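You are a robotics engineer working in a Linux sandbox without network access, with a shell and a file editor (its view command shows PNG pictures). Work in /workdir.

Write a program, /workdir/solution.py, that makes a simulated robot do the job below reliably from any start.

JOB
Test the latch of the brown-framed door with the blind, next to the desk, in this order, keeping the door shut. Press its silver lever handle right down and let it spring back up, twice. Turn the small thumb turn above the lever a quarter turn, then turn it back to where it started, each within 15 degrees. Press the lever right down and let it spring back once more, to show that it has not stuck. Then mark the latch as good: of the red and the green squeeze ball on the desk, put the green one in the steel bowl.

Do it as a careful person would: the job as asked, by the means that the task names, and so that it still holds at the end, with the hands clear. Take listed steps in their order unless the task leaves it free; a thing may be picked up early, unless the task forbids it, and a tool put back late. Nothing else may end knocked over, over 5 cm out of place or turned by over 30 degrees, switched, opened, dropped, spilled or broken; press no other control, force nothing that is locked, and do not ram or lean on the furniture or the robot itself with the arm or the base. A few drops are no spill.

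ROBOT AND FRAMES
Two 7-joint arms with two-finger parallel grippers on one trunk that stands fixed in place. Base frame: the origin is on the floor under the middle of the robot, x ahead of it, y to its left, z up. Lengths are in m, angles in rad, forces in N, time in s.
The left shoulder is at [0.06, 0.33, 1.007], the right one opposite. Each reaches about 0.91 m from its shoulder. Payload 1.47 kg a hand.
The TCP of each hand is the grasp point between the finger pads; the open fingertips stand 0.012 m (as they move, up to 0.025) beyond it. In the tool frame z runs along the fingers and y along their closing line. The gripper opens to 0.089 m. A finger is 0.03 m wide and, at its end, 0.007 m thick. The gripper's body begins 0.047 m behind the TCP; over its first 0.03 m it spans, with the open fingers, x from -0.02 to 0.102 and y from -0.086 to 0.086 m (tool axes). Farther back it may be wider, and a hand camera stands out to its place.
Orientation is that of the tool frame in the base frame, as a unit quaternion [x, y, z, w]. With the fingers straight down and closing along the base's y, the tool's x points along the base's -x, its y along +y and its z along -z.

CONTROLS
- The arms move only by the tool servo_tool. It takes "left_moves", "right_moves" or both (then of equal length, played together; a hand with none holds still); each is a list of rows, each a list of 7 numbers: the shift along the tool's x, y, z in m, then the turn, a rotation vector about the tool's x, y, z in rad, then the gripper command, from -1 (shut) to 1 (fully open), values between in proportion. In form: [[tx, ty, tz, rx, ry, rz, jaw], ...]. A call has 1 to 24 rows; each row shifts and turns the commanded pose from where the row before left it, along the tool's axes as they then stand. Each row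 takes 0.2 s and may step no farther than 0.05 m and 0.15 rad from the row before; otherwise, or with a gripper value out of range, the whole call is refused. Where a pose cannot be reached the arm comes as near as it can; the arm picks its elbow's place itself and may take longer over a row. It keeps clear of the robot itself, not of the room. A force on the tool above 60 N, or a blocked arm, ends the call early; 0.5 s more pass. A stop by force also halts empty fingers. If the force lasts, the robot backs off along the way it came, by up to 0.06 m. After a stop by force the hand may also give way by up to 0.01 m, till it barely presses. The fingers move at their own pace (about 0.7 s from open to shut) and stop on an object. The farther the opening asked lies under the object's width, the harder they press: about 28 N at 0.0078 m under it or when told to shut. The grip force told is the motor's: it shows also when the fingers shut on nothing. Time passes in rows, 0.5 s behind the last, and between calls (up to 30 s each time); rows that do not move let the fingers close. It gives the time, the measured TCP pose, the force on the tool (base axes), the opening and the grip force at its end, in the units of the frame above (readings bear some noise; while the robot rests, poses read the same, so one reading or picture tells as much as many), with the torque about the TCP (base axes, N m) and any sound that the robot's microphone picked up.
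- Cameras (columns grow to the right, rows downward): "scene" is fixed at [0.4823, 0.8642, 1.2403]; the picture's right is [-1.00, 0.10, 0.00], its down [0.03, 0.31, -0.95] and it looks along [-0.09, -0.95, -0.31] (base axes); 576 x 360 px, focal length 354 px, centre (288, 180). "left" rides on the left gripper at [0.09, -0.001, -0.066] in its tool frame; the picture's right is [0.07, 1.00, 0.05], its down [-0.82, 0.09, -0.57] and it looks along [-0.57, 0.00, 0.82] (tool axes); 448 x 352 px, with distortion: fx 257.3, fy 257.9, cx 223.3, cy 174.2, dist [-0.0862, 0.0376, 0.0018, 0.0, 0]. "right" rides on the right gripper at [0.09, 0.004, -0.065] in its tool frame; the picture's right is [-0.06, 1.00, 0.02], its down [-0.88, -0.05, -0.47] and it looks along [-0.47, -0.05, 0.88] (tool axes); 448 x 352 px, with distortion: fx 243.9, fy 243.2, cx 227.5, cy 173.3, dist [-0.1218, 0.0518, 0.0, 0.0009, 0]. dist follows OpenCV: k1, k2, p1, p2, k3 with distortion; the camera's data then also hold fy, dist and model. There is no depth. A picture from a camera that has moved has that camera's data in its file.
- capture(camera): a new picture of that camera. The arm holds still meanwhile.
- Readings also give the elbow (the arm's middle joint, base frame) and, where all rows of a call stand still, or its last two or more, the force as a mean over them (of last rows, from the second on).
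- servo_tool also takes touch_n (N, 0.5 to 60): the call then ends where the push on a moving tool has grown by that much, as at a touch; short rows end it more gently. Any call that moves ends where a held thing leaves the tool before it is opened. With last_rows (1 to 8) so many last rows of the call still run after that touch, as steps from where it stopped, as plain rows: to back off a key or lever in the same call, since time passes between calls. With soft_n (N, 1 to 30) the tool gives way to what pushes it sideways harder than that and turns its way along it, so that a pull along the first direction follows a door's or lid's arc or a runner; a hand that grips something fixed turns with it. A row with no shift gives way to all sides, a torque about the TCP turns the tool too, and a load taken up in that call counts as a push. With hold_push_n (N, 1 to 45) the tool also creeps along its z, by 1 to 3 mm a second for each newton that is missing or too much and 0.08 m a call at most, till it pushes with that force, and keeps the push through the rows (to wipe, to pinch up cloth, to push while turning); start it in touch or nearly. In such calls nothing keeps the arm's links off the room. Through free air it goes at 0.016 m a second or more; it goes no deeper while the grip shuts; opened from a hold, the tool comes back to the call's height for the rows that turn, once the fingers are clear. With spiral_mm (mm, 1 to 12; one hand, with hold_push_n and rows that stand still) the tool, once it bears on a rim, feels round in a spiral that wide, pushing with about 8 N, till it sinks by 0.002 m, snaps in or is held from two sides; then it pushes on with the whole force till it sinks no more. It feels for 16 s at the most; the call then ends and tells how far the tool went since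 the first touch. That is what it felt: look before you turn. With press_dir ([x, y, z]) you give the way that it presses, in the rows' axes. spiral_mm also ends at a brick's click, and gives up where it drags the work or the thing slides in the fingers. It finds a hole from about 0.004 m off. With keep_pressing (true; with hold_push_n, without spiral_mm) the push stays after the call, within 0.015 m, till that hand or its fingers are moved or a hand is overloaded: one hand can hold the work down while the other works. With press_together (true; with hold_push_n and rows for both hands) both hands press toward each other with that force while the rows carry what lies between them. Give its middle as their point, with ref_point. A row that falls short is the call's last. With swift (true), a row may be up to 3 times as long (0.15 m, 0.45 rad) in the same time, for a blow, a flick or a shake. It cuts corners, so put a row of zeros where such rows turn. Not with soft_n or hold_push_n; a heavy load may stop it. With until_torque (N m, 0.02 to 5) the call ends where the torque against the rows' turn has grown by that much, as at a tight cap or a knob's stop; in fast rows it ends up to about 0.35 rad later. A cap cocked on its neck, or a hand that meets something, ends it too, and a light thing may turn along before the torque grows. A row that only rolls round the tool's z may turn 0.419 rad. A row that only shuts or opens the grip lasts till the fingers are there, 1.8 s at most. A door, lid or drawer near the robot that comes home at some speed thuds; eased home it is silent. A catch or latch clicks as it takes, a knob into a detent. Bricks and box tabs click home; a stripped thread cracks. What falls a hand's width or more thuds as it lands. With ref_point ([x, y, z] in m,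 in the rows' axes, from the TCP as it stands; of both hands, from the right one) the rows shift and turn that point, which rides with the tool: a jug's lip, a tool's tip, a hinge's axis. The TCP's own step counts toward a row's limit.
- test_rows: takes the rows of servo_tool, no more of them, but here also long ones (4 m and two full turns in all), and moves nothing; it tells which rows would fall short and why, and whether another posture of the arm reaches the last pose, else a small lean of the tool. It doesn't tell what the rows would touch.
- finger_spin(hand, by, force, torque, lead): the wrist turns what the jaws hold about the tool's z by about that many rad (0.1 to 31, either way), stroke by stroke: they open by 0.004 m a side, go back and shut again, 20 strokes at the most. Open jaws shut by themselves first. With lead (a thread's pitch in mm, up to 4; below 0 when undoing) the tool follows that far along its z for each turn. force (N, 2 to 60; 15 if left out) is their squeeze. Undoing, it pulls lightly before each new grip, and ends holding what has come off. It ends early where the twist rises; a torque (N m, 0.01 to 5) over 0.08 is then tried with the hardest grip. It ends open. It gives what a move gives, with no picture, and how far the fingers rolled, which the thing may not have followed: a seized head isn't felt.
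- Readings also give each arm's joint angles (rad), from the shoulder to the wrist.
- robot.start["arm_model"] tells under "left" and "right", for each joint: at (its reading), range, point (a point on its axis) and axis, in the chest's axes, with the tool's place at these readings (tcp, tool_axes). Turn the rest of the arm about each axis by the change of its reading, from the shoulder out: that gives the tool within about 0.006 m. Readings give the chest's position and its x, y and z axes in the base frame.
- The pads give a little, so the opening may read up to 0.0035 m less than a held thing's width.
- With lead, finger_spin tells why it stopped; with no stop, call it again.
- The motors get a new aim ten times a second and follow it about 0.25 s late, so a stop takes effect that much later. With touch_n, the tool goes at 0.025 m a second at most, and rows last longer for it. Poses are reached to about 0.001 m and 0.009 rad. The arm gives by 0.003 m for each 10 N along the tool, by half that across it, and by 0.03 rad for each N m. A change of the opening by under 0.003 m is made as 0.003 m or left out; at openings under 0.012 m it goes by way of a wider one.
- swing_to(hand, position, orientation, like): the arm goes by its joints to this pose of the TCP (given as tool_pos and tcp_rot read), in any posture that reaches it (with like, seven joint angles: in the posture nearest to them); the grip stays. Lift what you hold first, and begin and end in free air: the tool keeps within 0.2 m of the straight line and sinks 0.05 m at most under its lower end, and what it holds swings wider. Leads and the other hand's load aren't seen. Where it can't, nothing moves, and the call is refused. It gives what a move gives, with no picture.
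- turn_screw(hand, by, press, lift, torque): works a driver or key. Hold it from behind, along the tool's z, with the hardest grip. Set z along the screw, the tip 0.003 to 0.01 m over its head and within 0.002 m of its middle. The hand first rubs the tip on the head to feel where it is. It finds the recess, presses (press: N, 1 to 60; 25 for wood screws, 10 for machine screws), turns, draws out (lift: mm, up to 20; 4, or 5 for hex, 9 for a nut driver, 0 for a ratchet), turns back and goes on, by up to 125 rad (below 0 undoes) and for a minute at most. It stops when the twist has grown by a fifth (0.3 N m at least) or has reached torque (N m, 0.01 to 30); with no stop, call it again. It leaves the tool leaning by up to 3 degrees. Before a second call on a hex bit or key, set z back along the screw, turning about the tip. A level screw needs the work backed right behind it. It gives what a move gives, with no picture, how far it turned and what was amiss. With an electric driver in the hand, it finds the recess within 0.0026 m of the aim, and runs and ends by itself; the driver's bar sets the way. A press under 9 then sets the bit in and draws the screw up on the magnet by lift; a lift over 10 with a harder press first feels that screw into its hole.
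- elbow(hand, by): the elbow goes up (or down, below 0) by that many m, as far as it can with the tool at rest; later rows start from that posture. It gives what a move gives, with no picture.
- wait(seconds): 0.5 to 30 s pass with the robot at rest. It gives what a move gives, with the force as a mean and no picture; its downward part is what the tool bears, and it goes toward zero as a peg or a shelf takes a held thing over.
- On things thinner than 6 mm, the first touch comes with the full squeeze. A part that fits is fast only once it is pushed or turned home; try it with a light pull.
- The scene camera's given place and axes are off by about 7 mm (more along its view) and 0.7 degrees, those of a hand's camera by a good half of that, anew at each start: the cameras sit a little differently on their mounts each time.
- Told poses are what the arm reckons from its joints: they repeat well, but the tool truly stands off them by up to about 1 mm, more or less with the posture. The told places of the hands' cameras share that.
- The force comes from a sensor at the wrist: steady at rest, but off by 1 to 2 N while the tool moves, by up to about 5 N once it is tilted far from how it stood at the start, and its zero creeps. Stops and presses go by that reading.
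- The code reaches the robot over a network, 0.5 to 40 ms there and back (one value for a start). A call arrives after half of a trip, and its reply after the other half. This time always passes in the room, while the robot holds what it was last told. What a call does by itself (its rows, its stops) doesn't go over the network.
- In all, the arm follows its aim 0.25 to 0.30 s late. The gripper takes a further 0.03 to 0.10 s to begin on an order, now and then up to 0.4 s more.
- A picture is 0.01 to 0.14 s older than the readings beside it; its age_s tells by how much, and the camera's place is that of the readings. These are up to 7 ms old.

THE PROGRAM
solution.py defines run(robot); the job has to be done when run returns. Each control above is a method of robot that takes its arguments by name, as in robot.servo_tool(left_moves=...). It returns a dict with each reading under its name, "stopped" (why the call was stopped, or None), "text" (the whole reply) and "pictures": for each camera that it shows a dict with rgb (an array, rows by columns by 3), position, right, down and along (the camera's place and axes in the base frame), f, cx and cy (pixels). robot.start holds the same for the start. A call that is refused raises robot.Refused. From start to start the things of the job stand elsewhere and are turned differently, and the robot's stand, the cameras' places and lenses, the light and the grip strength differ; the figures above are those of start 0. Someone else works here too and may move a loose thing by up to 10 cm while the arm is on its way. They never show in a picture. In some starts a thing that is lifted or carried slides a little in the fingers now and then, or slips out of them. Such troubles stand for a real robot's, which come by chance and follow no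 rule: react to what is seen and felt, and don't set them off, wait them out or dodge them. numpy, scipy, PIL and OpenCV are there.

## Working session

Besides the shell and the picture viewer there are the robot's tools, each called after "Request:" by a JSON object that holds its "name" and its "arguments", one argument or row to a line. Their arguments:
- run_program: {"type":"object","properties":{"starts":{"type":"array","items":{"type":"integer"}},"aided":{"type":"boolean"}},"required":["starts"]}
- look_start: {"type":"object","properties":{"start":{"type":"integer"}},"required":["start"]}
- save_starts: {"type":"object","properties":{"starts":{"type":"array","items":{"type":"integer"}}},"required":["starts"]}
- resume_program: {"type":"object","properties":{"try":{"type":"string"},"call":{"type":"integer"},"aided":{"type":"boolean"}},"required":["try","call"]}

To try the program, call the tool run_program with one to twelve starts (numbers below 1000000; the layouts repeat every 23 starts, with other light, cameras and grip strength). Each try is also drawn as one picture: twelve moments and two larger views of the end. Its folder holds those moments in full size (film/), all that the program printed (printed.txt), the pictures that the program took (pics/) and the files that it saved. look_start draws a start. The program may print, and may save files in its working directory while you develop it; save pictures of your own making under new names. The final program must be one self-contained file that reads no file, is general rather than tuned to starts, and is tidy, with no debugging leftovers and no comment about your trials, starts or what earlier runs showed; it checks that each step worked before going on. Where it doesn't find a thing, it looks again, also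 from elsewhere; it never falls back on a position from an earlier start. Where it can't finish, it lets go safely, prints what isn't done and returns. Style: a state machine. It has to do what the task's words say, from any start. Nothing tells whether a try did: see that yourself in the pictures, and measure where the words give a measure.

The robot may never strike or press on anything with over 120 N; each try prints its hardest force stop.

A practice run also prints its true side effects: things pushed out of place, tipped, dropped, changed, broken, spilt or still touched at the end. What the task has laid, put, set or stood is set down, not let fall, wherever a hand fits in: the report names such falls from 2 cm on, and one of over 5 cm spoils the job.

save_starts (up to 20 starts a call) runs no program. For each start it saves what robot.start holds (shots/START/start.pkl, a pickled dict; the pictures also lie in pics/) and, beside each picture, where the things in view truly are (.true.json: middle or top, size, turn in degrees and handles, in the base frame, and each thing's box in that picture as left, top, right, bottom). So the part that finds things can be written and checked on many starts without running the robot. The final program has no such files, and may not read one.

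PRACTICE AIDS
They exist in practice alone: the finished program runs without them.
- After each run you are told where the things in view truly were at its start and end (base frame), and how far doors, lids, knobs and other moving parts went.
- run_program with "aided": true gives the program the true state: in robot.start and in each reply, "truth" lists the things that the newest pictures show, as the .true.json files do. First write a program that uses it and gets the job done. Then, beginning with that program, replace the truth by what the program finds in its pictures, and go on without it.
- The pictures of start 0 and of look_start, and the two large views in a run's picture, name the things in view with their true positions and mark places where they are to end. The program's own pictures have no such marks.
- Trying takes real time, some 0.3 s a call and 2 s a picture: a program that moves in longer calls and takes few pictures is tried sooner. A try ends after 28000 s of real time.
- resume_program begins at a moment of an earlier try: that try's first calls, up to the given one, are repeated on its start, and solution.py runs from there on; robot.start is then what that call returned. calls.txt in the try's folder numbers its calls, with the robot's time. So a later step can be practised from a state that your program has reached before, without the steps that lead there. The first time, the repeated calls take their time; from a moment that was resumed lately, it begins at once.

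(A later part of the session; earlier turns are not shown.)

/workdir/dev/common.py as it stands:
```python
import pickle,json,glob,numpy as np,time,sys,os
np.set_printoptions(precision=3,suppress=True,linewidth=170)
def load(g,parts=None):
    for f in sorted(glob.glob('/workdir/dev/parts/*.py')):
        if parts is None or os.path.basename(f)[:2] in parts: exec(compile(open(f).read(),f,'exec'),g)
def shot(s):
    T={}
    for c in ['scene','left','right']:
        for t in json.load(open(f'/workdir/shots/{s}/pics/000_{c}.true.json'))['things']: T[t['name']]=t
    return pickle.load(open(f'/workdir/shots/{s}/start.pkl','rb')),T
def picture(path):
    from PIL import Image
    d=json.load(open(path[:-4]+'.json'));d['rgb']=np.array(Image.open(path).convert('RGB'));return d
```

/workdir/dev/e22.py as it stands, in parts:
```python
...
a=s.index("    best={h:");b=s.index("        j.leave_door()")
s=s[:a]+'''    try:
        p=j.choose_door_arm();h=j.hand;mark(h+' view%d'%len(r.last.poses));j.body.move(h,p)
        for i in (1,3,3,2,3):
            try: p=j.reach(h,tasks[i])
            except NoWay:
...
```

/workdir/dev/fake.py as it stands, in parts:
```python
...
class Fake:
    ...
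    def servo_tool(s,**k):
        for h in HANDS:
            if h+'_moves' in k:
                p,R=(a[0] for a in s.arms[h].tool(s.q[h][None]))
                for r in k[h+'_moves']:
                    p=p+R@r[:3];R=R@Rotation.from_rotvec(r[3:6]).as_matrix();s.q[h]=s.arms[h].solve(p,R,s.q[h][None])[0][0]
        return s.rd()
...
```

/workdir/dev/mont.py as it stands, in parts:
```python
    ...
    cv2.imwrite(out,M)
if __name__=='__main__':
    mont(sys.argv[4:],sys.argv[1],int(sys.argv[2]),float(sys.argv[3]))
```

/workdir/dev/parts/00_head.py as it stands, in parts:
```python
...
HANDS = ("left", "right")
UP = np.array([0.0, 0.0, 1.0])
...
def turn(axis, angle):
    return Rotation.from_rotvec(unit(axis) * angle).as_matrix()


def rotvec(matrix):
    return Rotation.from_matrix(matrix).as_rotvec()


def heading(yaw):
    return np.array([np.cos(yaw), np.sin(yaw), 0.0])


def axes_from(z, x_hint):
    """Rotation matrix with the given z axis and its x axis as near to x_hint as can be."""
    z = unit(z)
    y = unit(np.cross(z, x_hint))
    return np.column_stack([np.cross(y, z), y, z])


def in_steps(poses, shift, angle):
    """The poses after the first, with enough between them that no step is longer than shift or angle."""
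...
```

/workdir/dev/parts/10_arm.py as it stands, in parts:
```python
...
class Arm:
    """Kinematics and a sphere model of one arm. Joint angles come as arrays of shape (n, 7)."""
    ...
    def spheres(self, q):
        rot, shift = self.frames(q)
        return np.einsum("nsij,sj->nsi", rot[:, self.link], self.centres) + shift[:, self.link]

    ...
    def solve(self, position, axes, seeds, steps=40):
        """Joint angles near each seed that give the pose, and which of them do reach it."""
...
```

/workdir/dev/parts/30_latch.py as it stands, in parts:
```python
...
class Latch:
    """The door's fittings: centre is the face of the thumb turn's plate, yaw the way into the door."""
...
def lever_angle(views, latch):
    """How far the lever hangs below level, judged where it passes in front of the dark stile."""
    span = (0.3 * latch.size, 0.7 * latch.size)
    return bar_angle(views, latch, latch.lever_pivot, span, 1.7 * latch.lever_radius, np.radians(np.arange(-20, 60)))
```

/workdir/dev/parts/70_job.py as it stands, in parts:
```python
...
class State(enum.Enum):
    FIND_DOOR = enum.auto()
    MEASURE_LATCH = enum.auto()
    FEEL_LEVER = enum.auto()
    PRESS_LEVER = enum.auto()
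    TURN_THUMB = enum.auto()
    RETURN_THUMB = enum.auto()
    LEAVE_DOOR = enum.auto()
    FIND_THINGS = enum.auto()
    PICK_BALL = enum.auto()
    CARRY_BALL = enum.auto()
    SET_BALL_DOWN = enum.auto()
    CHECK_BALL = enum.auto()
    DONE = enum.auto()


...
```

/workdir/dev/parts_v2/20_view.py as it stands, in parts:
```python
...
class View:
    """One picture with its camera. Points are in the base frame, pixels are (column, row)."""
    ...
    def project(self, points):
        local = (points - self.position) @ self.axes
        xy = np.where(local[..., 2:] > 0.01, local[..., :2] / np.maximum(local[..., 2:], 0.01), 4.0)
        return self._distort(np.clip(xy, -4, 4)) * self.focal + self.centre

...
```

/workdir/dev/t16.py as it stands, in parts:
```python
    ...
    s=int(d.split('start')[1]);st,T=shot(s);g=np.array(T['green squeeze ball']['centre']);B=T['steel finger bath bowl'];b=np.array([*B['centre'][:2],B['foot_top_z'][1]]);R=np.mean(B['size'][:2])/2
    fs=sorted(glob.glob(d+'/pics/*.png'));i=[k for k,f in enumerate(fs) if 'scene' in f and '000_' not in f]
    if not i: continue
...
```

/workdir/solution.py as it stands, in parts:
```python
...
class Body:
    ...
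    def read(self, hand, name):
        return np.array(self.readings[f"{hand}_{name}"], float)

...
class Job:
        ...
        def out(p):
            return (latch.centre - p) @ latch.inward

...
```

```bash
cd /workdir && cat > dev/exp6.py <<'EOF'
import numpy as np
from scipy.spatial.transform import Rotation
np.set_printoptions(precision=4,suppress=True,linewidth=200)
def run(robot):
    s=robot.start
    p0=np.array(s['left_tool_pos']);R=Rotation.from_quat(s['left_tcp_rot']).as_matrix()
    st={'aim':p0.copy(),'R':R.copy()}
    yaw=np.radians(-46.1);inw=np.array([np.cos(yaw),np.sin(yaw),0]);right=np.cross(inw,[0,0,1]);up=np.array([0,0,1.])
    def go(t,n,tag,**k):
        d=st['R'].T@(t-st['aim'])/n;w=Rotation.from_matrix(st['R'].T@R).as_rotvec()/n
        try: o=robot.servo_tool(left_moves=[[*map(float,d),*map(float,w),-1]]*n,**k)
        except robot.Refused as e: print(tag,'refused',e);return 'refused'
        p=np.array(o['left_tool_pos']);Rm=Rotation.from_quat(o['left_tcp_rot']).as_matrix()
        extra=[l for l in o['text'].split('\n') if not l.startswith(('left_','right_','t:','chest','left joints','stops so'))]
        print(tag,'t',o['t'],'z %.4f lag %.1f rot %.3f F %.1f'%(p[2],1e3*np.linalg.norm(p-t),Rotation.from_matrix(Rm@R.T).magnitude(),np.linalg.norm(o['left_contact_force'])),' | '.join(extra)[:330])
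        if o['stopped'] or 'hold_push_n' in k: st['aim'],st['R']=p,Rm
        else: st['aim'],st['R']=t.copy(),R.copy()
        return o['stopped']
    t=p0-0.105*up-0.012*right
    go(t,14,'in')
    d=-0.85*up-0.5*right
    for i in range(25):
        t=t+0.002*d
        if go(t,1,'step'): break
    go(p0,8,'back');go(p0,2,'back')
    go(p0-0.03*up,4,'touch')
    d=-0.96*up-0.26*right
    go(st['aim'],12,'hold',hold_push_n=40,press_dir=(R.T@d).tolist())
    o=robot.wait(seconds=1);print(o['left_tool_pos'],o['left_contact_force'])
    go(st['aim']+0.1*up,8,'back')
EOF
cp dev/exp6.py solution.py; sed -n 57,61p runs/014_start36/calls.txt
```

```text
57 90.9 s swing_to
58 92.3 s servo_tool
59 93.3 s servo_tool
60 95.4 s servo_tool
61 96.4 s servo_tool
```

Request:
{"name": "resume_program", "arguments": {
  "try": "014_start36",
  "call": 59
}}

```text
start 36: the program ran to its end; ended at 118 s after 19 calls; force stops 0; side effects: none; picture: runs/015_start36/film.png
truly, at the start (base frame, m): courtyard door lever middle [0.31, -0.482, 1.196], turned to -0.0 degrees (shut 0.0, open 40.0); courtyard door thumb turn middle [0.401, -0.479, 1.272], turned to -0.0 degrees (shut 0.0, open 90.0); green squeeze ball middle [0.359, 0.227, 0.909]; steel finger bath bowl middle [0.466, 0.107, 0.909], turned 122.0 degrees; red squeeze ball middle [0.483, 0.345, 0.909]
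truly, at the end (base frame, m): courtyard door lever middle [0.31, -0.482, 1.196], turned to -0.0 degrees (shut 0.0, open 40.0); courtyard door thumb turn middle [0.401, -0.479, 1.272], turned to -0.0 degrees (shut 0.0, open 90.0); green squeeze ball middle [0.359, 0.227, 0.909]; steel finger bath bowl middle [0.466, 0.107, 0.909], turned 122.0 degrees; courtyard door middle [0.14, -0.734, 1.301], turned to -0.0 degrees (shut 0.0, open 80.0)
truly, parts that move: courtyard door lever turns from 0 (shut) to 40 (open) degrees: -0 at the start, -0 to 40 on the way, -0 at the end; courtyard door thumb turn turns from 0 (shut) to 90 (open) degrees: -0 at the start, -0 to -0 on the way, -0 at the end; courtyard door turns from 0 (shut) to 80 (open) degrees: 0 at the start, 0 to 0.4 on the way, -0 at the end
in t 96.6 z 1.1609 lag 28.7 rot 0.041 F 23.1 
step t 97.4 z 1.1591 lag 28.7 rot 0.042 F 23.4 
step t 98.2 z 1.1577 lag 29.1 rot 0.044 F 23.7 
step t 98.9 z 1.1564 lag 29.7 rot 0.047 F 23.7 
step t 99.7 z 1.1550 lag 30.0 rot 0.046 F 23.9 
step t 100.4 z 1.1538 lag 30.6 rot 0.047 F 24.7 
step t 101.2 z 1.1519 lag 30.4 rot 0.046 F 24.7 
step t 102.0 z 1.1509 lag 31.4 rot 0.049 F 24.9 
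step t 102.7 z 1.1501 lag 32.3 rot 0.052 F 25.7 
step t 103.5 z 1.1476 lag 31.8 rot 0.051 F 25.3 
step t 104.2 z 1.1467 lag 32.7 rot 0.052 F 26.0 
step t 105.0 z 1.1449 lag 32.7 rot 0.051 F 26.5 heard: thud
step t 106.3 z 1.1621 lag 54.6 rot 0.089 F 18.1 stopped in row 1 (left hand): the arm was blocked (hand on something outside); the commanded pose is now the measured one
back t 108.4 z 1.2189 lag 23.3 rot 0.035 F 1.1 
back t 109.4 z 1.2189 lag 23.3 rot 0.033 F 1.9 
touch t 110.8 z 1.2026 lag 11.9 rot 0.024 F 12.5 
hold t 114.2 z 1.1770 lag 33.2 rot 0.030 F 17.3 stopped in row 12 (left hand): the arm was blocked (hand on something outside); the commanded pose is now the measured one
[0.2522, -0.5119, 1.1782] [-4.3, -8.4, 16.7]
back t 118.0 z 1.2593 lag 21.0 rot 0.027 F 0.8
```

```bash
cd /workdir && python3 - <<'EOF'
s=open('dev/exp6.py').read()
s=s[:s.index("    t=p0-0.105")]
s=s.replace("print(tag,'t',o['t'],","print(tag,'r %.1f'%(1e3*(p-p0)@right),").replace("[:330]","[:70]")
s+='''    d=-0.85*up-0.5*right
    def home():
        go(st['aim']+[0,0,p0[2]+0.02-st['aim'][2]]+0.01*right,8,' up')
        o=robot.wait(seconds=0.5);st['aim']=np.array(o['left_tool_pos']);st['R']=Rotation.from_quat(o['left_tcp_rot']).as_matrix()
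        go(p0,3,' home')
    t=p0-0.06*up-0.003*right
    go(t,8,'C in');go(t-0.02*up-0.004*right,1,'C 20mm row');home()
    t=p0-0.115*up-0.018*right
    go(t,16,'B in')
    for i in range(8):
        t=t+0.005*d
        if go(t,5,'B 5mm/5'): break
    home()
    t=p0-0.115*up-0.018*right
    go(t,16,'D in')
    for i in range(30):
        t=t+0.001*d
        if go(t,1,'D 1mm'): break
    home()
    t=p0-0.09*up-0.009*right
    go(t,12,'E in');go(t+0.06*d,24,'E 60mm/24');home()
'''
open('dev/exp7.py','w').write(s);open('solution.py','w').write(s)
EOF
```

```text
(no output)
```

Request:
{"name": "resume_program", "arguments": {
  "try": "014_start36",
  "call": 59
}}

```text
start 36: the program ran to its end; ended at 151 s after 37 calls; force stops 0; side effects: the hand isn't clear of garden lever; picture: runs/016_start36/film.png
truly, at the start (base frame, m): courtyard door lever middle [0.31, -0.482, 1.196], turned to -0.0 degrees (shut 0.0, open 40.0); courtyard door thumb turn middle [0.401, -0.479, 1.272], turned to -0.0 degrees (shut 0.0, open 90.0); green squeeze ball middle [0.359, 0.227, 0.909]; steel finger bath bowl middle [0.466, 0.107, 0.909], turned 122.0 degrees; red squeeze ball middle [0.483, 0.345, 0.909]
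truly, at the end (base frame, m): courtyard door lever middle [0.31, -0.482, 1.196], turned to -0.0 degrees (shut 0.0, open 40.0); courtyard door thumb turn middle [0.401, -0.479, 1.272], turned to -0.0 degrees (shut 0.0, open 90.0); green squeeze ball middle [0.359, 0.227, 0.909]; steel finger bath bowl middle [0.466, 0.107, 0.909], turned 122.0 degrees; courtyard door middle [0.14, -0.734, 1.301], turned to -0.0 degrees (shut 0.0, open 80.0)
truly, parts that move: courtyard door lever turns from 0 (shut) to 40 (open) degrees: -0 at the start, -0 to 39.9 on the way, -0 at the end; courtyard door thumb turn turns from 0 (shut) to 90 (open) degrees: -0 at the start, -0 to -0 on the way, -0 at the end; courtyard door turns from 0 (shut) to 80 (open) degrees: -0 at the start, -0 to 0.4 on the way, -0 at the end
C in r -2.5 z 1.1933 lag 16.1 rot 0.023 F 13.1 
C 20mm row r -6.2 z 1.1786 lag 21.4 rot 0.033 F 17.3 
 up r 0.2 z 1.2561 lag 3.5 rot 0.000 F 0.7 
 home r 2.0 z 1.2387 lag 2.5 rot 0.000 F 1.0 
B in r -10.9 z 1.1533 lag 31.9 rot 0.047 F 24.3 
B 5mm/5 r -12.6 z 1.1497 lag 32.8 rot 0.047 F 25.0 
B 5mm/5 r -13.4 z 1.1458 lag 33.7 rot 0.052 F 26.0 
B 5mm/5 r -15.7 z 1.1421 lag 34.3 rot 0.052 F 26.8 heard: thud
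B 5mm/5 r -5.7 z 1.1589 lag 59.4 rot 0.099 F 18.2 stopped in row 5 (left hand): the arm was blocked (hand on something o
 up r -3.4 z 1.2395 lag 24.1 rot 0.036 F 0.5 
 home r -0.1 z 1.2377 lag 0.4 rot 0.009 F 1.0 
D in r -13.6 z 1.1529 lag 31.5 rot 0.043 F 24.8 
D 1mm r -13.8 z 1.1520 lag 31.5 rot 0.046 F 25.3 
D 1mm r -14.2 z 1.1515 lag 31.9 rot 0.046 F 25.6 
D 1mm r -14.4 z 1.1511 lag 32.4 rot 0.048 F 25.9 
D 1mm r -14.6 z 1.1506 lag 32.7 rot 0.048 F 26.0 
D 1mm r -14.0 z 1.1485 lag 31.9 rot 0.049 F 25.5 
D 1mm r -14.0 z 1.1485 lag 32.8 rot 0.049 F 25.4 
D 1mm r -15.2 z 1.1466 lag 31.6 rot 0.049 F 25.8 
D 1mm r -15.3 z 1.1459 lag 31.9 rot 0.050 F 26.0 
D 1mm r -15.5 z 1.1454 lag 32.3 rot 0.049 F 26.0 
D 1mm r -15.6 z 1.1452 lag 33.0 rot 0.048 F 26.3 heard: thud
D 1mm r -16.2 z 1.1439 lag 32.6 rot 0.051 F 26.4 
D 1mm r -16.2 z 1.1439 lag 33.5 rot 0.051 F 26.4 
D 1mm r -16.7 z 1.1433 lag 33.7 rot 0.050 F 26.8 
D 1mm r -17.5 z 1.1419 lag 33.2 rot 0.053 F 27.1 
D 1mm r -7.6 z 1.1599 lag 55.2 rot 0.089 F 18.4 stopped in row 1 (left hand): the arm was blocked (hand on something o
 up r -5.5 z 1.2388 lag 24.0 rot 0.036 F 0.8 
 home r 0.1 z 1.2396 lag 1.9 rot 0.000 F 0.9 
E in r -7.5 z 1.1734 lag 26.3 rot 0.036 F 18.9 
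E 60mm/24 r -10.8 z 1.1626 lag 73.7 rot 0.120 F 18.4 heard: thud | stopped in row 24 (left hand): the arm was blocked (hand
 up r -7.5 z 1.2384 lag 24.7 rot 0.041 F 0.7 
 home r 0.2 z 1.2364 lag 1.3 rot 0.007 F 0.9
```

```bash
cd /workdir && cat dev/parts/00_head.py > dev/exp8.py && cat >> dev/exp8.py <<'EOF'
def run(robot):
    import pickle
    s=robot.servo_tool(left_moves=[[0,0,0,0,0,0,1]])
    p0=np.array(s['left_tool_pos']);R0=Rotation.from_quat(s['left_tcp_rot']).as_matrix()
    inw=heading(np.radians(-47.3));right=np.cross(inw,UP);c=np.array([0.3351,-0.4081,1.0782]);out=[]
    for jaw in (1,-1):
        robot.servo_tool(left_moves=[[0,0,0,0,0,0,jaw]]*5)
        for yaw,roll,h,lat in itertools.product((0,-.3,-.6,-.9),(0,np.pi/2,-np.pi/2),(0,-.05,-.11),(0.05,0.1)):
            R=turn(UP,yaw)@axes_from(inw,UP)@turn(UP,roll);p=c+h*UP+lat*right+0.08*inw
            track=[(p0,R0),(p0+0.15*inw,R0),(p,R)]+[(p-(0.02+.009*i)*inw,R) for i in range(22)]
            rows=[[*map(float,r0.T@(p1-q0)),*map(float,rotvec(r0.T@r1)),jaw] for (q0,r0),(p1,r1) in zip(track,track[1:])]
            try: t=robot.test_rows(left_moves=rows)['text']
            except robot.Refused as e: t='refused '+str(e)
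            out.append((jaw,yaw,roll,h,lat,track,t))
    print(out[0][-1][:600]);print(out[38][-1][:600])
    pickle.dump(({k:v for k,v in s.items() if k!='pictures'},out),open('t.pkl','wb'))
EOF
cp dev/exp8.py solution.py
```

```text
(no output)
```

Request:
{"name": "resume_program", "arguments": {
  "try": "014_start39",
  "call": 25
}}

```text
start 39: the program ran to its end; ended at 50 s after 147 calls; force stops 0; side effects: none; picture: runs/017_start39/film.png
truly, at the start (base frame, m): courtyard door lever middle [0.283, -0.402, 1.014], turned to -0.0 degrees (shut 0.0, open 40.0); courtyard door thumb turn middle [0.362, -0.401, 1.078], turned to -0.0 degrees (shut 0.0, open 90.0); green squeeze ball middle [0.336, 0.212, 0.771]; steel finger bath bowl middle [0.5, 0.17, 0.768], turned 34.0 degrees; courtyard door middle [0.132, -0.618, 1.103], turned to 0.0 degrees (shut 0.0, open 80.0)
truly, at the end (base frame, m): courtyard door lever middle [0.283, -0.402, 1.014], turned to -0.0 degrees (shut 0.0, open 40.0); courtyard door thumb turn middle [0.362, -0.401, 1.078], turned to -0.0 degrees (shut 0.0, open 90.0); green squeeze ball middle [0.336, 0.212, 0.771]; steel finger bath bowl middle [0.5, 0.17, 0.768], turned 34.0 degrees; courtyard door middle [0.132, -0.618, 1.103], turned to 0.0 degrees (shut 0.0, open 80.0)
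truly, parts that move: courtyard door lever turns from 0 (shut) to 40 (open) degrees: -0 at the start, -0 to -0 on the way, -0 at the end; courtyard door thumb turn turns from 0 (shut) to 90 (open) degrees: -0 at the start, -0 to -0 on the way, -0 at the end; courtyard door turns from 0 (shut) to 80 (open) degrees: 0 at the start, 0 to 0 on the way, 0 at the end
left hand would fall short: row 10, 11, 12, 13, 14, 15, 16, 17, 18, 19, 20, 21, 22, 23, 24 (row 10: the arm would meet the other arm; short by 0.01 m and 0.0 rad; another posture of the arm reaches the last pose)
left hand would fall short: row 22, 23, 24 (row 22: the arm would meet the other arm; short by 0.01 m and 0.0 rad; no clear posture reaches the last pose from here; it does with the tool turned by [-0.175, -0.035, -0.192] rad about the base axes)
```

```bash
cd /workdir/dev && cat > t23.py <<'EOF'
from common import *
load(globals())
import re
st=pickle.load(open('../runs/014_start39/log.pkl','rb'))[0][2];arms={h:Arm(h,st) for h in HANDS}
s,out=pickle.load(open('../runs/017_start39/t.pkl','rb'));a,b=arms['left'],arms['right'];Rr=b.spheres(np.array([s['right_joint angles']]))[0]
res={}
for jaw,yaw,roll,h,lat,track,t in out:
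    m=re.search(r'\(row (\d+): (.*?); short by ([\d.]+)',t)
    if not m: r='   free'
    else:
        k=int(m.group(1));q=np.array([s['left_joint angles']])
        for pose in in_steps(track[:k],.02,.1): q=a.solve(*pose,q)[0]
        L=a.spheres(q)[0];D=np.linalg.norm(L[:,None]-Rr,axis=-1)-a.radii[:,None]-b.radii;i,j=np.unravel_index(D.argmin(),D.shape);p,R=track[k-1]
        r='out %4.0f %s gap %3.0f l%d r%d %-18s'%(1e3*(.02+.009*(k-4)-.08),m.group(2)[-9:],1e3*D.min(),a.link[i],b.link[j],(1e3*(L[i]-p)@R).round().astype(int))
    res.setdefault((yaw,round(roll,1),h,lat),[]).append(r)
for k,v in res.items(): print('%4.1f %4.1f %5.2f %.2f'%k,' | '.join(v))
EOF
python3 t23.py
```

```text
 0.0  0.0  0.00 0.05 out   -6 other arm gap  25 l6 r0 [ -37  -11 -250]   | out   -6 other arm gap  25 l6 r0 [ -37  -11 -250]  
 0.0  0.0  0.00 0.10 out  -78 stretched gap 196 l7 r7 [ 92   0 -70]      | out  -78 stretched gap 196 l7 r7 [ 92   0 -70]     
 0.0  0.0 -0.05 0.05 out  -69 other arm gap  34 l6 r0 [   0    0 -253]   | out  -69 other arm gap  34 l6 r0 [   0    0 -253]  
 0.0  0.0 -0.05 0.10 out  -78 other arm gap 196 l7 r7 [ 92   0 -70]      | out  -78 other arm gap 196 l7 r7 [ 92   0 -70]     
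 0.0  0.0 -0.11 0.05 out  -24 ot's body gap  10 l6 r0 [  -1    0 -252]   | out  -24 ot's body gap  10 l6 r0 [  -1    0 -252]  
 0.0  0.0 -0.11 0.10 out  -78 other arm gap 196 l7 r7 [ 92   0 -70]      | out  -78 other arm gap 196 l7 r7 [ 92   0 -70]     
 0.0  1.6  0.00 0.05 out    3 ot's body gap  33 l6 r0 [   0    0 -252]   | out    3 ot's body gap  33 l6 r0 [   0    0 -252]  
 0.0  1.6  0.00 0.10 out  -69 other arm gap  22 l6 r0 [  -2    0 -254]   | out  -69 other arm gap  22 l6 r0 [  -2    0 -254]  
 0.0  1.6 -0.05 0.05 out  -69 other arm gap  34 l6 r0 [   0    0 -252]   | out  -69 other arm gap  34 l6 r0 [   0    0 -252]  
 0.0  1.6 -0.05 0.10 out  -78 other arm gap 196 l7 r7 [ 92   0 -70]      | out  -78 other arm gap 196 l7 r7 [ 92   0 -70]     
 0.0  1.6 -0.11 0.05 out  -15 ot's body gap   9 l6 r0 [   0    0 -252]   | out  -15 ot's body gap   9 l6 r0 [   0    0 -252]  
 0.0  1.6 -0.11 0.10 out  -78 other arm gap 196 l7 r7 [ 92   0 -70]      | out  -78 other arm gap 196 l7 r7 [ 92   0 -70]     
 0.0 -1.6  0.00 0.05 out   -6 other arm gap  20 l6 r0 [   5  -38 -249]   | out   -6 other arm gap  20 l6 r0 [   5  -38 -249]  
 0.0 -1.6  0.00 0.10 out  -78 stretched gap 196 l7 r7 [ 92   0 -70]      | out  -78 stretched gap 196 l7 r7 [ 92   0 -70]     
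 0.0 -1.6 -0.05 0.05 out  -69 other arm gap  34 l6 r0 [   0    0 -252]   | out  -69 other arm gap  34 l6 r0 [   0    0 -252]  
 0.0 -1.6 -0.05 0.10 out  -78 other arm gap 196 l7 r7 [ 92   0 -70]      | out  -78 other arm gap 196 l7 r7 [ 92   0 -70]     
 0.0 -1.6 -0.11 0.05 out  -24 ot's body gap  10 l6 r0 [   0   -1 -252]   | out  -24 ot's body gap  10 l6 r0 [   0   -1 -252]  
 0.0 -1.6 -0.11 0.10 out  -78 other arm gap 196 l7 r7 [ 92   0 -70]      | out  -78 other arm gap 196 l7 r7 [ 92   0 -70]     
-0.3  0.0  0.00 0.05    free |    free
-0.3  0.0  0.00 0.10 out   66 ot's body gap  -1 l6 r1 [ -63   42 -247]   | out   66 ot's body gap  -1 l6 r1 [ -63   42 -247]  
-0.3  0.0 -0.05 0.05 out   84 other arm gap  29 l7 r1 [  0  66 -65]      |    free
-0.3  0.0 -0.05 0.10 out    3 other arm gap  19 l6 r0 [ -75   15 -247]   | out    3 other arm gap  19 l6 r0 [ -75   15 -247]  
-0.3  0.0 -0.11 0.05 out   93 other arm gap  20 l7 r0 [  0  66 -65]      |    free
-0.3  0.0 -0.11 0.10 out  -78 stretched gap 196 l7 r7 [ 92   0 -70]      | out  -78 stretched gap 196 l7 r7 [ 92   0 -70]     
-0.3  1.6  0.00 0.05    free |    free
-0.3  1.6  0.00 0.10 out   75 ot's body gap  26 l7 r1 [ 57   0 -97]      | out   75 ot's body gap  26 l7 r1 [ 57   0 -97]     
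-0.3  1.6 -0.05 0.05 out   57 other arm gap  31 l7 r1 [ 92   0 -70]      | out   57 other arm gap  31 l7 r1 [ 92   0 -70]     
-0.3  1.6 -0.05 0.10 out   21 other arm gap  25 l6 r0 [   0    0 -192]   | out   21 other arm gap  25 l6 r0 [   0    0 -192]  
-0.3  1.6 -0.11 0.05 out   57 other arm gap  28 l7 r0 [ 92   0 -70]      | out   57 other arm gap  28 l7 r0 [ 92   0 -70]     
-0.3  1.6 -0.11 0.10 out   21 ot's body gap  23 l6 r0 [   0    0 -192]   | out   21 ot's body gap  23 l6 r0 [   0    0 -192]  
-0.3 -1.6  0.00 0.05    free |    free
-0.3 -1.6  0.00 0.10 out   93 ot's body gap 505 l0 r1 [ 193  -71 -725]   | out   93 ot's body gap 505 l0 r1 [ 193  -71 -725]  
-0.3 -1.6 -0.05 0.05 out  120 other arm gap  21 l7 r0 [-45   0 -90]      | out  120 other arm gap  21 l7 r0 [-45   0 -90]     
-0.3 -1.6 -0.05 0.10 out  -69 stretched gap  60 l6 r0 [   0    0 -253]   | out  -69 stretched gap  60 l6 r0 [   0    0 -253]  
-0.3 -1.6 -0.11 0.05    free |    free
-0.3 -1.6 -0.11 0.10 out  -69 stretched gap  59 l6 r0 [   0    0 -253]   | out  -69 stretched gap  59 l6 r0 [   0    0 -253]  
-0.6  0.0  0.00 0.05    free |    free
-0.6  0.0  0.00 0.10    free |    free
-0.6  0.0 -0.05 0.05 out  102 other arm gap  30 l7 r0 [  0  66 -65]      |    free
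-0.6  0.0 -0.05 0.10 out   66 other arm gap 498 l3 r1 [  -4  353 -761]   | out   93 other arm gap 505 l0 r1 [ -21   30 -750]  
-0.6  0.0 -0.11 0.05    free |    free
-0.6  0.0 -0.11 0.10 out   75 other arm gap 505 l0 r1 [  39   40 -765]   | out   93 other arm gap 505 l0 r1 [  39   30 -750]  
-0.6  1.6  0.00 0.05    free |    free
-0.6  1.6  0.00 0.10 out  -78 stretched gap 196 l7 r7 [ 92   0 -70]      | out  -78 stretched gap 196 l7 r7 [ 92   0 -70]     
-0.6  1.6 -0.05 0.05 out   57 other arm gap  32 l7 r0 [ 92   0 -70]      | out   57 other arm gap  32 l7 r0 [ 92   0 -70]     
-0.6  1.6 -0.05 0.10 out  -78 stretched gap 196 l7 r7 [ 92   0 -70]      | out  -78 stretched gap 196 l7 r7 [ 92   0 -70]     
-0.6  1.6 -0.11 0.05 out   66 other arm gap  23 l7 r0 [ 92   0 -70]      | out   66 other arm gap  23 l7 r0 [ 92   0 -70]     
-0.6  1.6 -0.11 0.10 out  -78 stretched gap 196 l7 r7 [ 92   0 -70]      | out  -78 stretched gap 196 l7 r7 [ 92   0 -70]     
-0.6 -1.6  0.00 0.05    free |    free
-0.6 -1.6  0.00 0.10    free |    free
-0.6 -1.6 -0.05 0.05    free |    free
-0.6 -1.6 -0.05 0.10 out   75 other arm gap 505 l0 r1 [ -40  -21 -765]   | out   75 other arm gap 505 l0 r1 [ -40  -21 -765]  
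-0.6 -1.6 -0.11 0.05    free |    free
-0.6 -1.6 -0.11 0.10 out   84 other arm gap 505 l0 r1 [ -35   39 -757]   | out   84 other arm gap 505 l0 r1 [ -35   39 -757]  
-0.9  0.0  0.00 0.05    free |    free
-0.9  0.0  0.00 0.10    free |    free
-0.9  0.0 -0.05 0.05    free |    free
-0.9  0.0 -0.05 0.10 out   75 other arm gap  31 l7 r1 [  1  66 -65]      | out  120 other arm gap   2 l7 r0 [  0  66 -65]     
-0.9  0.0 -0.11 0.05    free |    free
-0.9  0.0 -0.11 0.10 out   84 other arm gap  21 l7 r0 [  1  66 -65]      |    free
-0.9  1.6  0.00 0.05    free |    free
-0.9  1.6  0.00 0.10 out  -78 stretched gap 196 l7 r7 [ 92   0 -70]      | out  -78 stretched gap 196 l7 r7 [ 92   0 -70]     
-0.9  1.6 -0.05 0.05    free |    free
-0.9  1.6 -0.05 0.10 out   48 other arm gap  25 l7 r0 [ 92   0 -70]      | out   48 other arm gap  25 l7 r0 [ 92   0 -70]     
-0.9  1.6 -0.11 0.05    free |    free
-0.9  1.6 -0.11 0.10 out   57 other arm gap  16 l7 r0 [ 92  -1 -70]      | out   57 other arm gap  16 l7 r0 [ 92  -1 -70]     
-0.9 -1.6  0.00 0.05    free |    free
-0.9 -1.6  0.00 0.10    free |    free
-0.9 -1.6 -0.05 0.05    free |    free
-0.9 -1.6 -0.05 0.10    free |    free
-0.9 -1.6 -0.11 0.05    free |    free
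-0.9 -1.6 -0.11 0.10    free |    free
```

```bash
cd /workdir/dev && cat mont.py; ls ../runs/014_start36/pics | grep png | tr '\n' ' '; cat > t24.py <<'EOF'
# lever views after presses in logged runs
from common import *
load(globals())
def lever_views():
    for d in sorted(glob.glob('../runs/0*/log.pkl')):
        log=pickle.load(open(d,'rb'));
        if not isinstance(log,list) or not isinstance(log[0],tuple) or log[0][0]!='start': continue
        pics=sorted(p for p in glob.glob(d[:-7]+'pics/*.png') if '/000_' not in p);i=0;la=None;state=''
        for n,k,o in log[1:]:
            if n=='note' and k['what']=='latch': la=Latch(*k['a'][:4])
            if n=='note' and k['what']=='state': state=k['a'][0]
            if n=='capture':
                if state=='PRESS_LEVER' and la: yield pics[i],la
                i+=1
if __name__=='__main__':
    ims=[]
    for p,la in lever_views():
        v=View(picture(p));a=np.degrees(lever_angle([v],la));print(p[8:],'%.0f'%a)
        im=np.clip(v.rgb*1.5,0,255).astype(np.uint8).copy()
        for s in (0,.3,.7,1.2,1.7): cv2.circle(im,tuple(v.project(la.lever_pivot+s*la.size*la.right).round().astype(int).tolist()),2,(255,0,0),-1)
        cv2.putText(im,p[8:19]+' %.0f'%a,(5,20),0,.6,(255,255,0),2);ims.append(im)
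    ims=ims[::3][:9];ims+=[0*ims[0]]*(-len(ims)%3)
    cv2.imwrite('/tmp/m.png',np.vstack([np.hstack(ims[i:i+3]) for i in range(0,len(ims),3)])[...,::-1])
EOF
python3 t24.py | tr '\n' ';'
```

```text
import sys,numpy as np,cv2
def mont(files,out,cols=4,scale=1,crop=None,labels=None):
    ims=[]
    for i,f in enumerate(files):
        im=cv2.imread(f) if isinstance(f,str) else f
        if crop: im=im[crop[1]:crop[3],crop[0]:crop[2]]
        im=cv2.resize(im,None,fx=scale,fy=scale,interpolation=cv2.INTER_CUBIC if scale>1 else cv2.INTER_AREA)
        lab=labels[i] if labels else (f[-30:] if isinstance(f,str) else str(i))
        cv2.putText(im,lab,(3,12),0,0.4,(0,255,255),1)
        ims.append(im)
    h=max(i.shape[0] for i in ims);w=max(i.shape[1] for i in ims)
    rows=(len(ims)+cols-1)//cols
    M=np.zeros((rows*h,cols*w,3),np.uint8)
    for i,im in enumerate(ims): M[i//cols*h:i//cols*h+im.shape[0],i%cols*w:i%cols*w+im.shape[1]]=im
    cv2.imwrite(out,M)
if __name__=='__main__':
    mont(sys.argv[4:],sys.argv[1],int(sys.argv[2]),float(sys.argv[3]))
000_left.png 000_right.png 000_scene.png 003_left.png 007_left.png 022_left.png 024_left.png 027_left.png 029_left.png 037_left.png 056_left.png 064_left.png 095_left.png 097_left.png 099_left.png 102_left.png 109_left.png 125_left.png 144_left.png 152_left.png 157_scene.png 163_left.png 168_left.png 174_left.png 176_left.png 182_left.png 191_left.png 012_start1/pics/064_left.png 4;012_start1/pics/082_left.png 4;012_start1/pics/122_left.png 4;012_start11/pics/070_right.png 3;012_start11/pics/090_right.png 3;012_start11/pics/138_right.png 3;012_start19/pics/067_right.png -3;012_start19/pics/089_right.png -2;012_start19/pics/142_right.png -3;014_start11/pics/072_right.png 0;014_start11/pics/104_right.png -1;014_start11/pics/146_right.png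 2;014_start25/pics/065_right.png -20;014_start25/pics/099_right.png -20;014_start25/pics/147_right.png -20;014_start27/pics/054_left.png 0;014_start27/pics/073_left.png -1;014_start27/pics/108_left.png -1;014_start36/pics/056_left.png -20;014_start36/pics/144_left.png -20;
```

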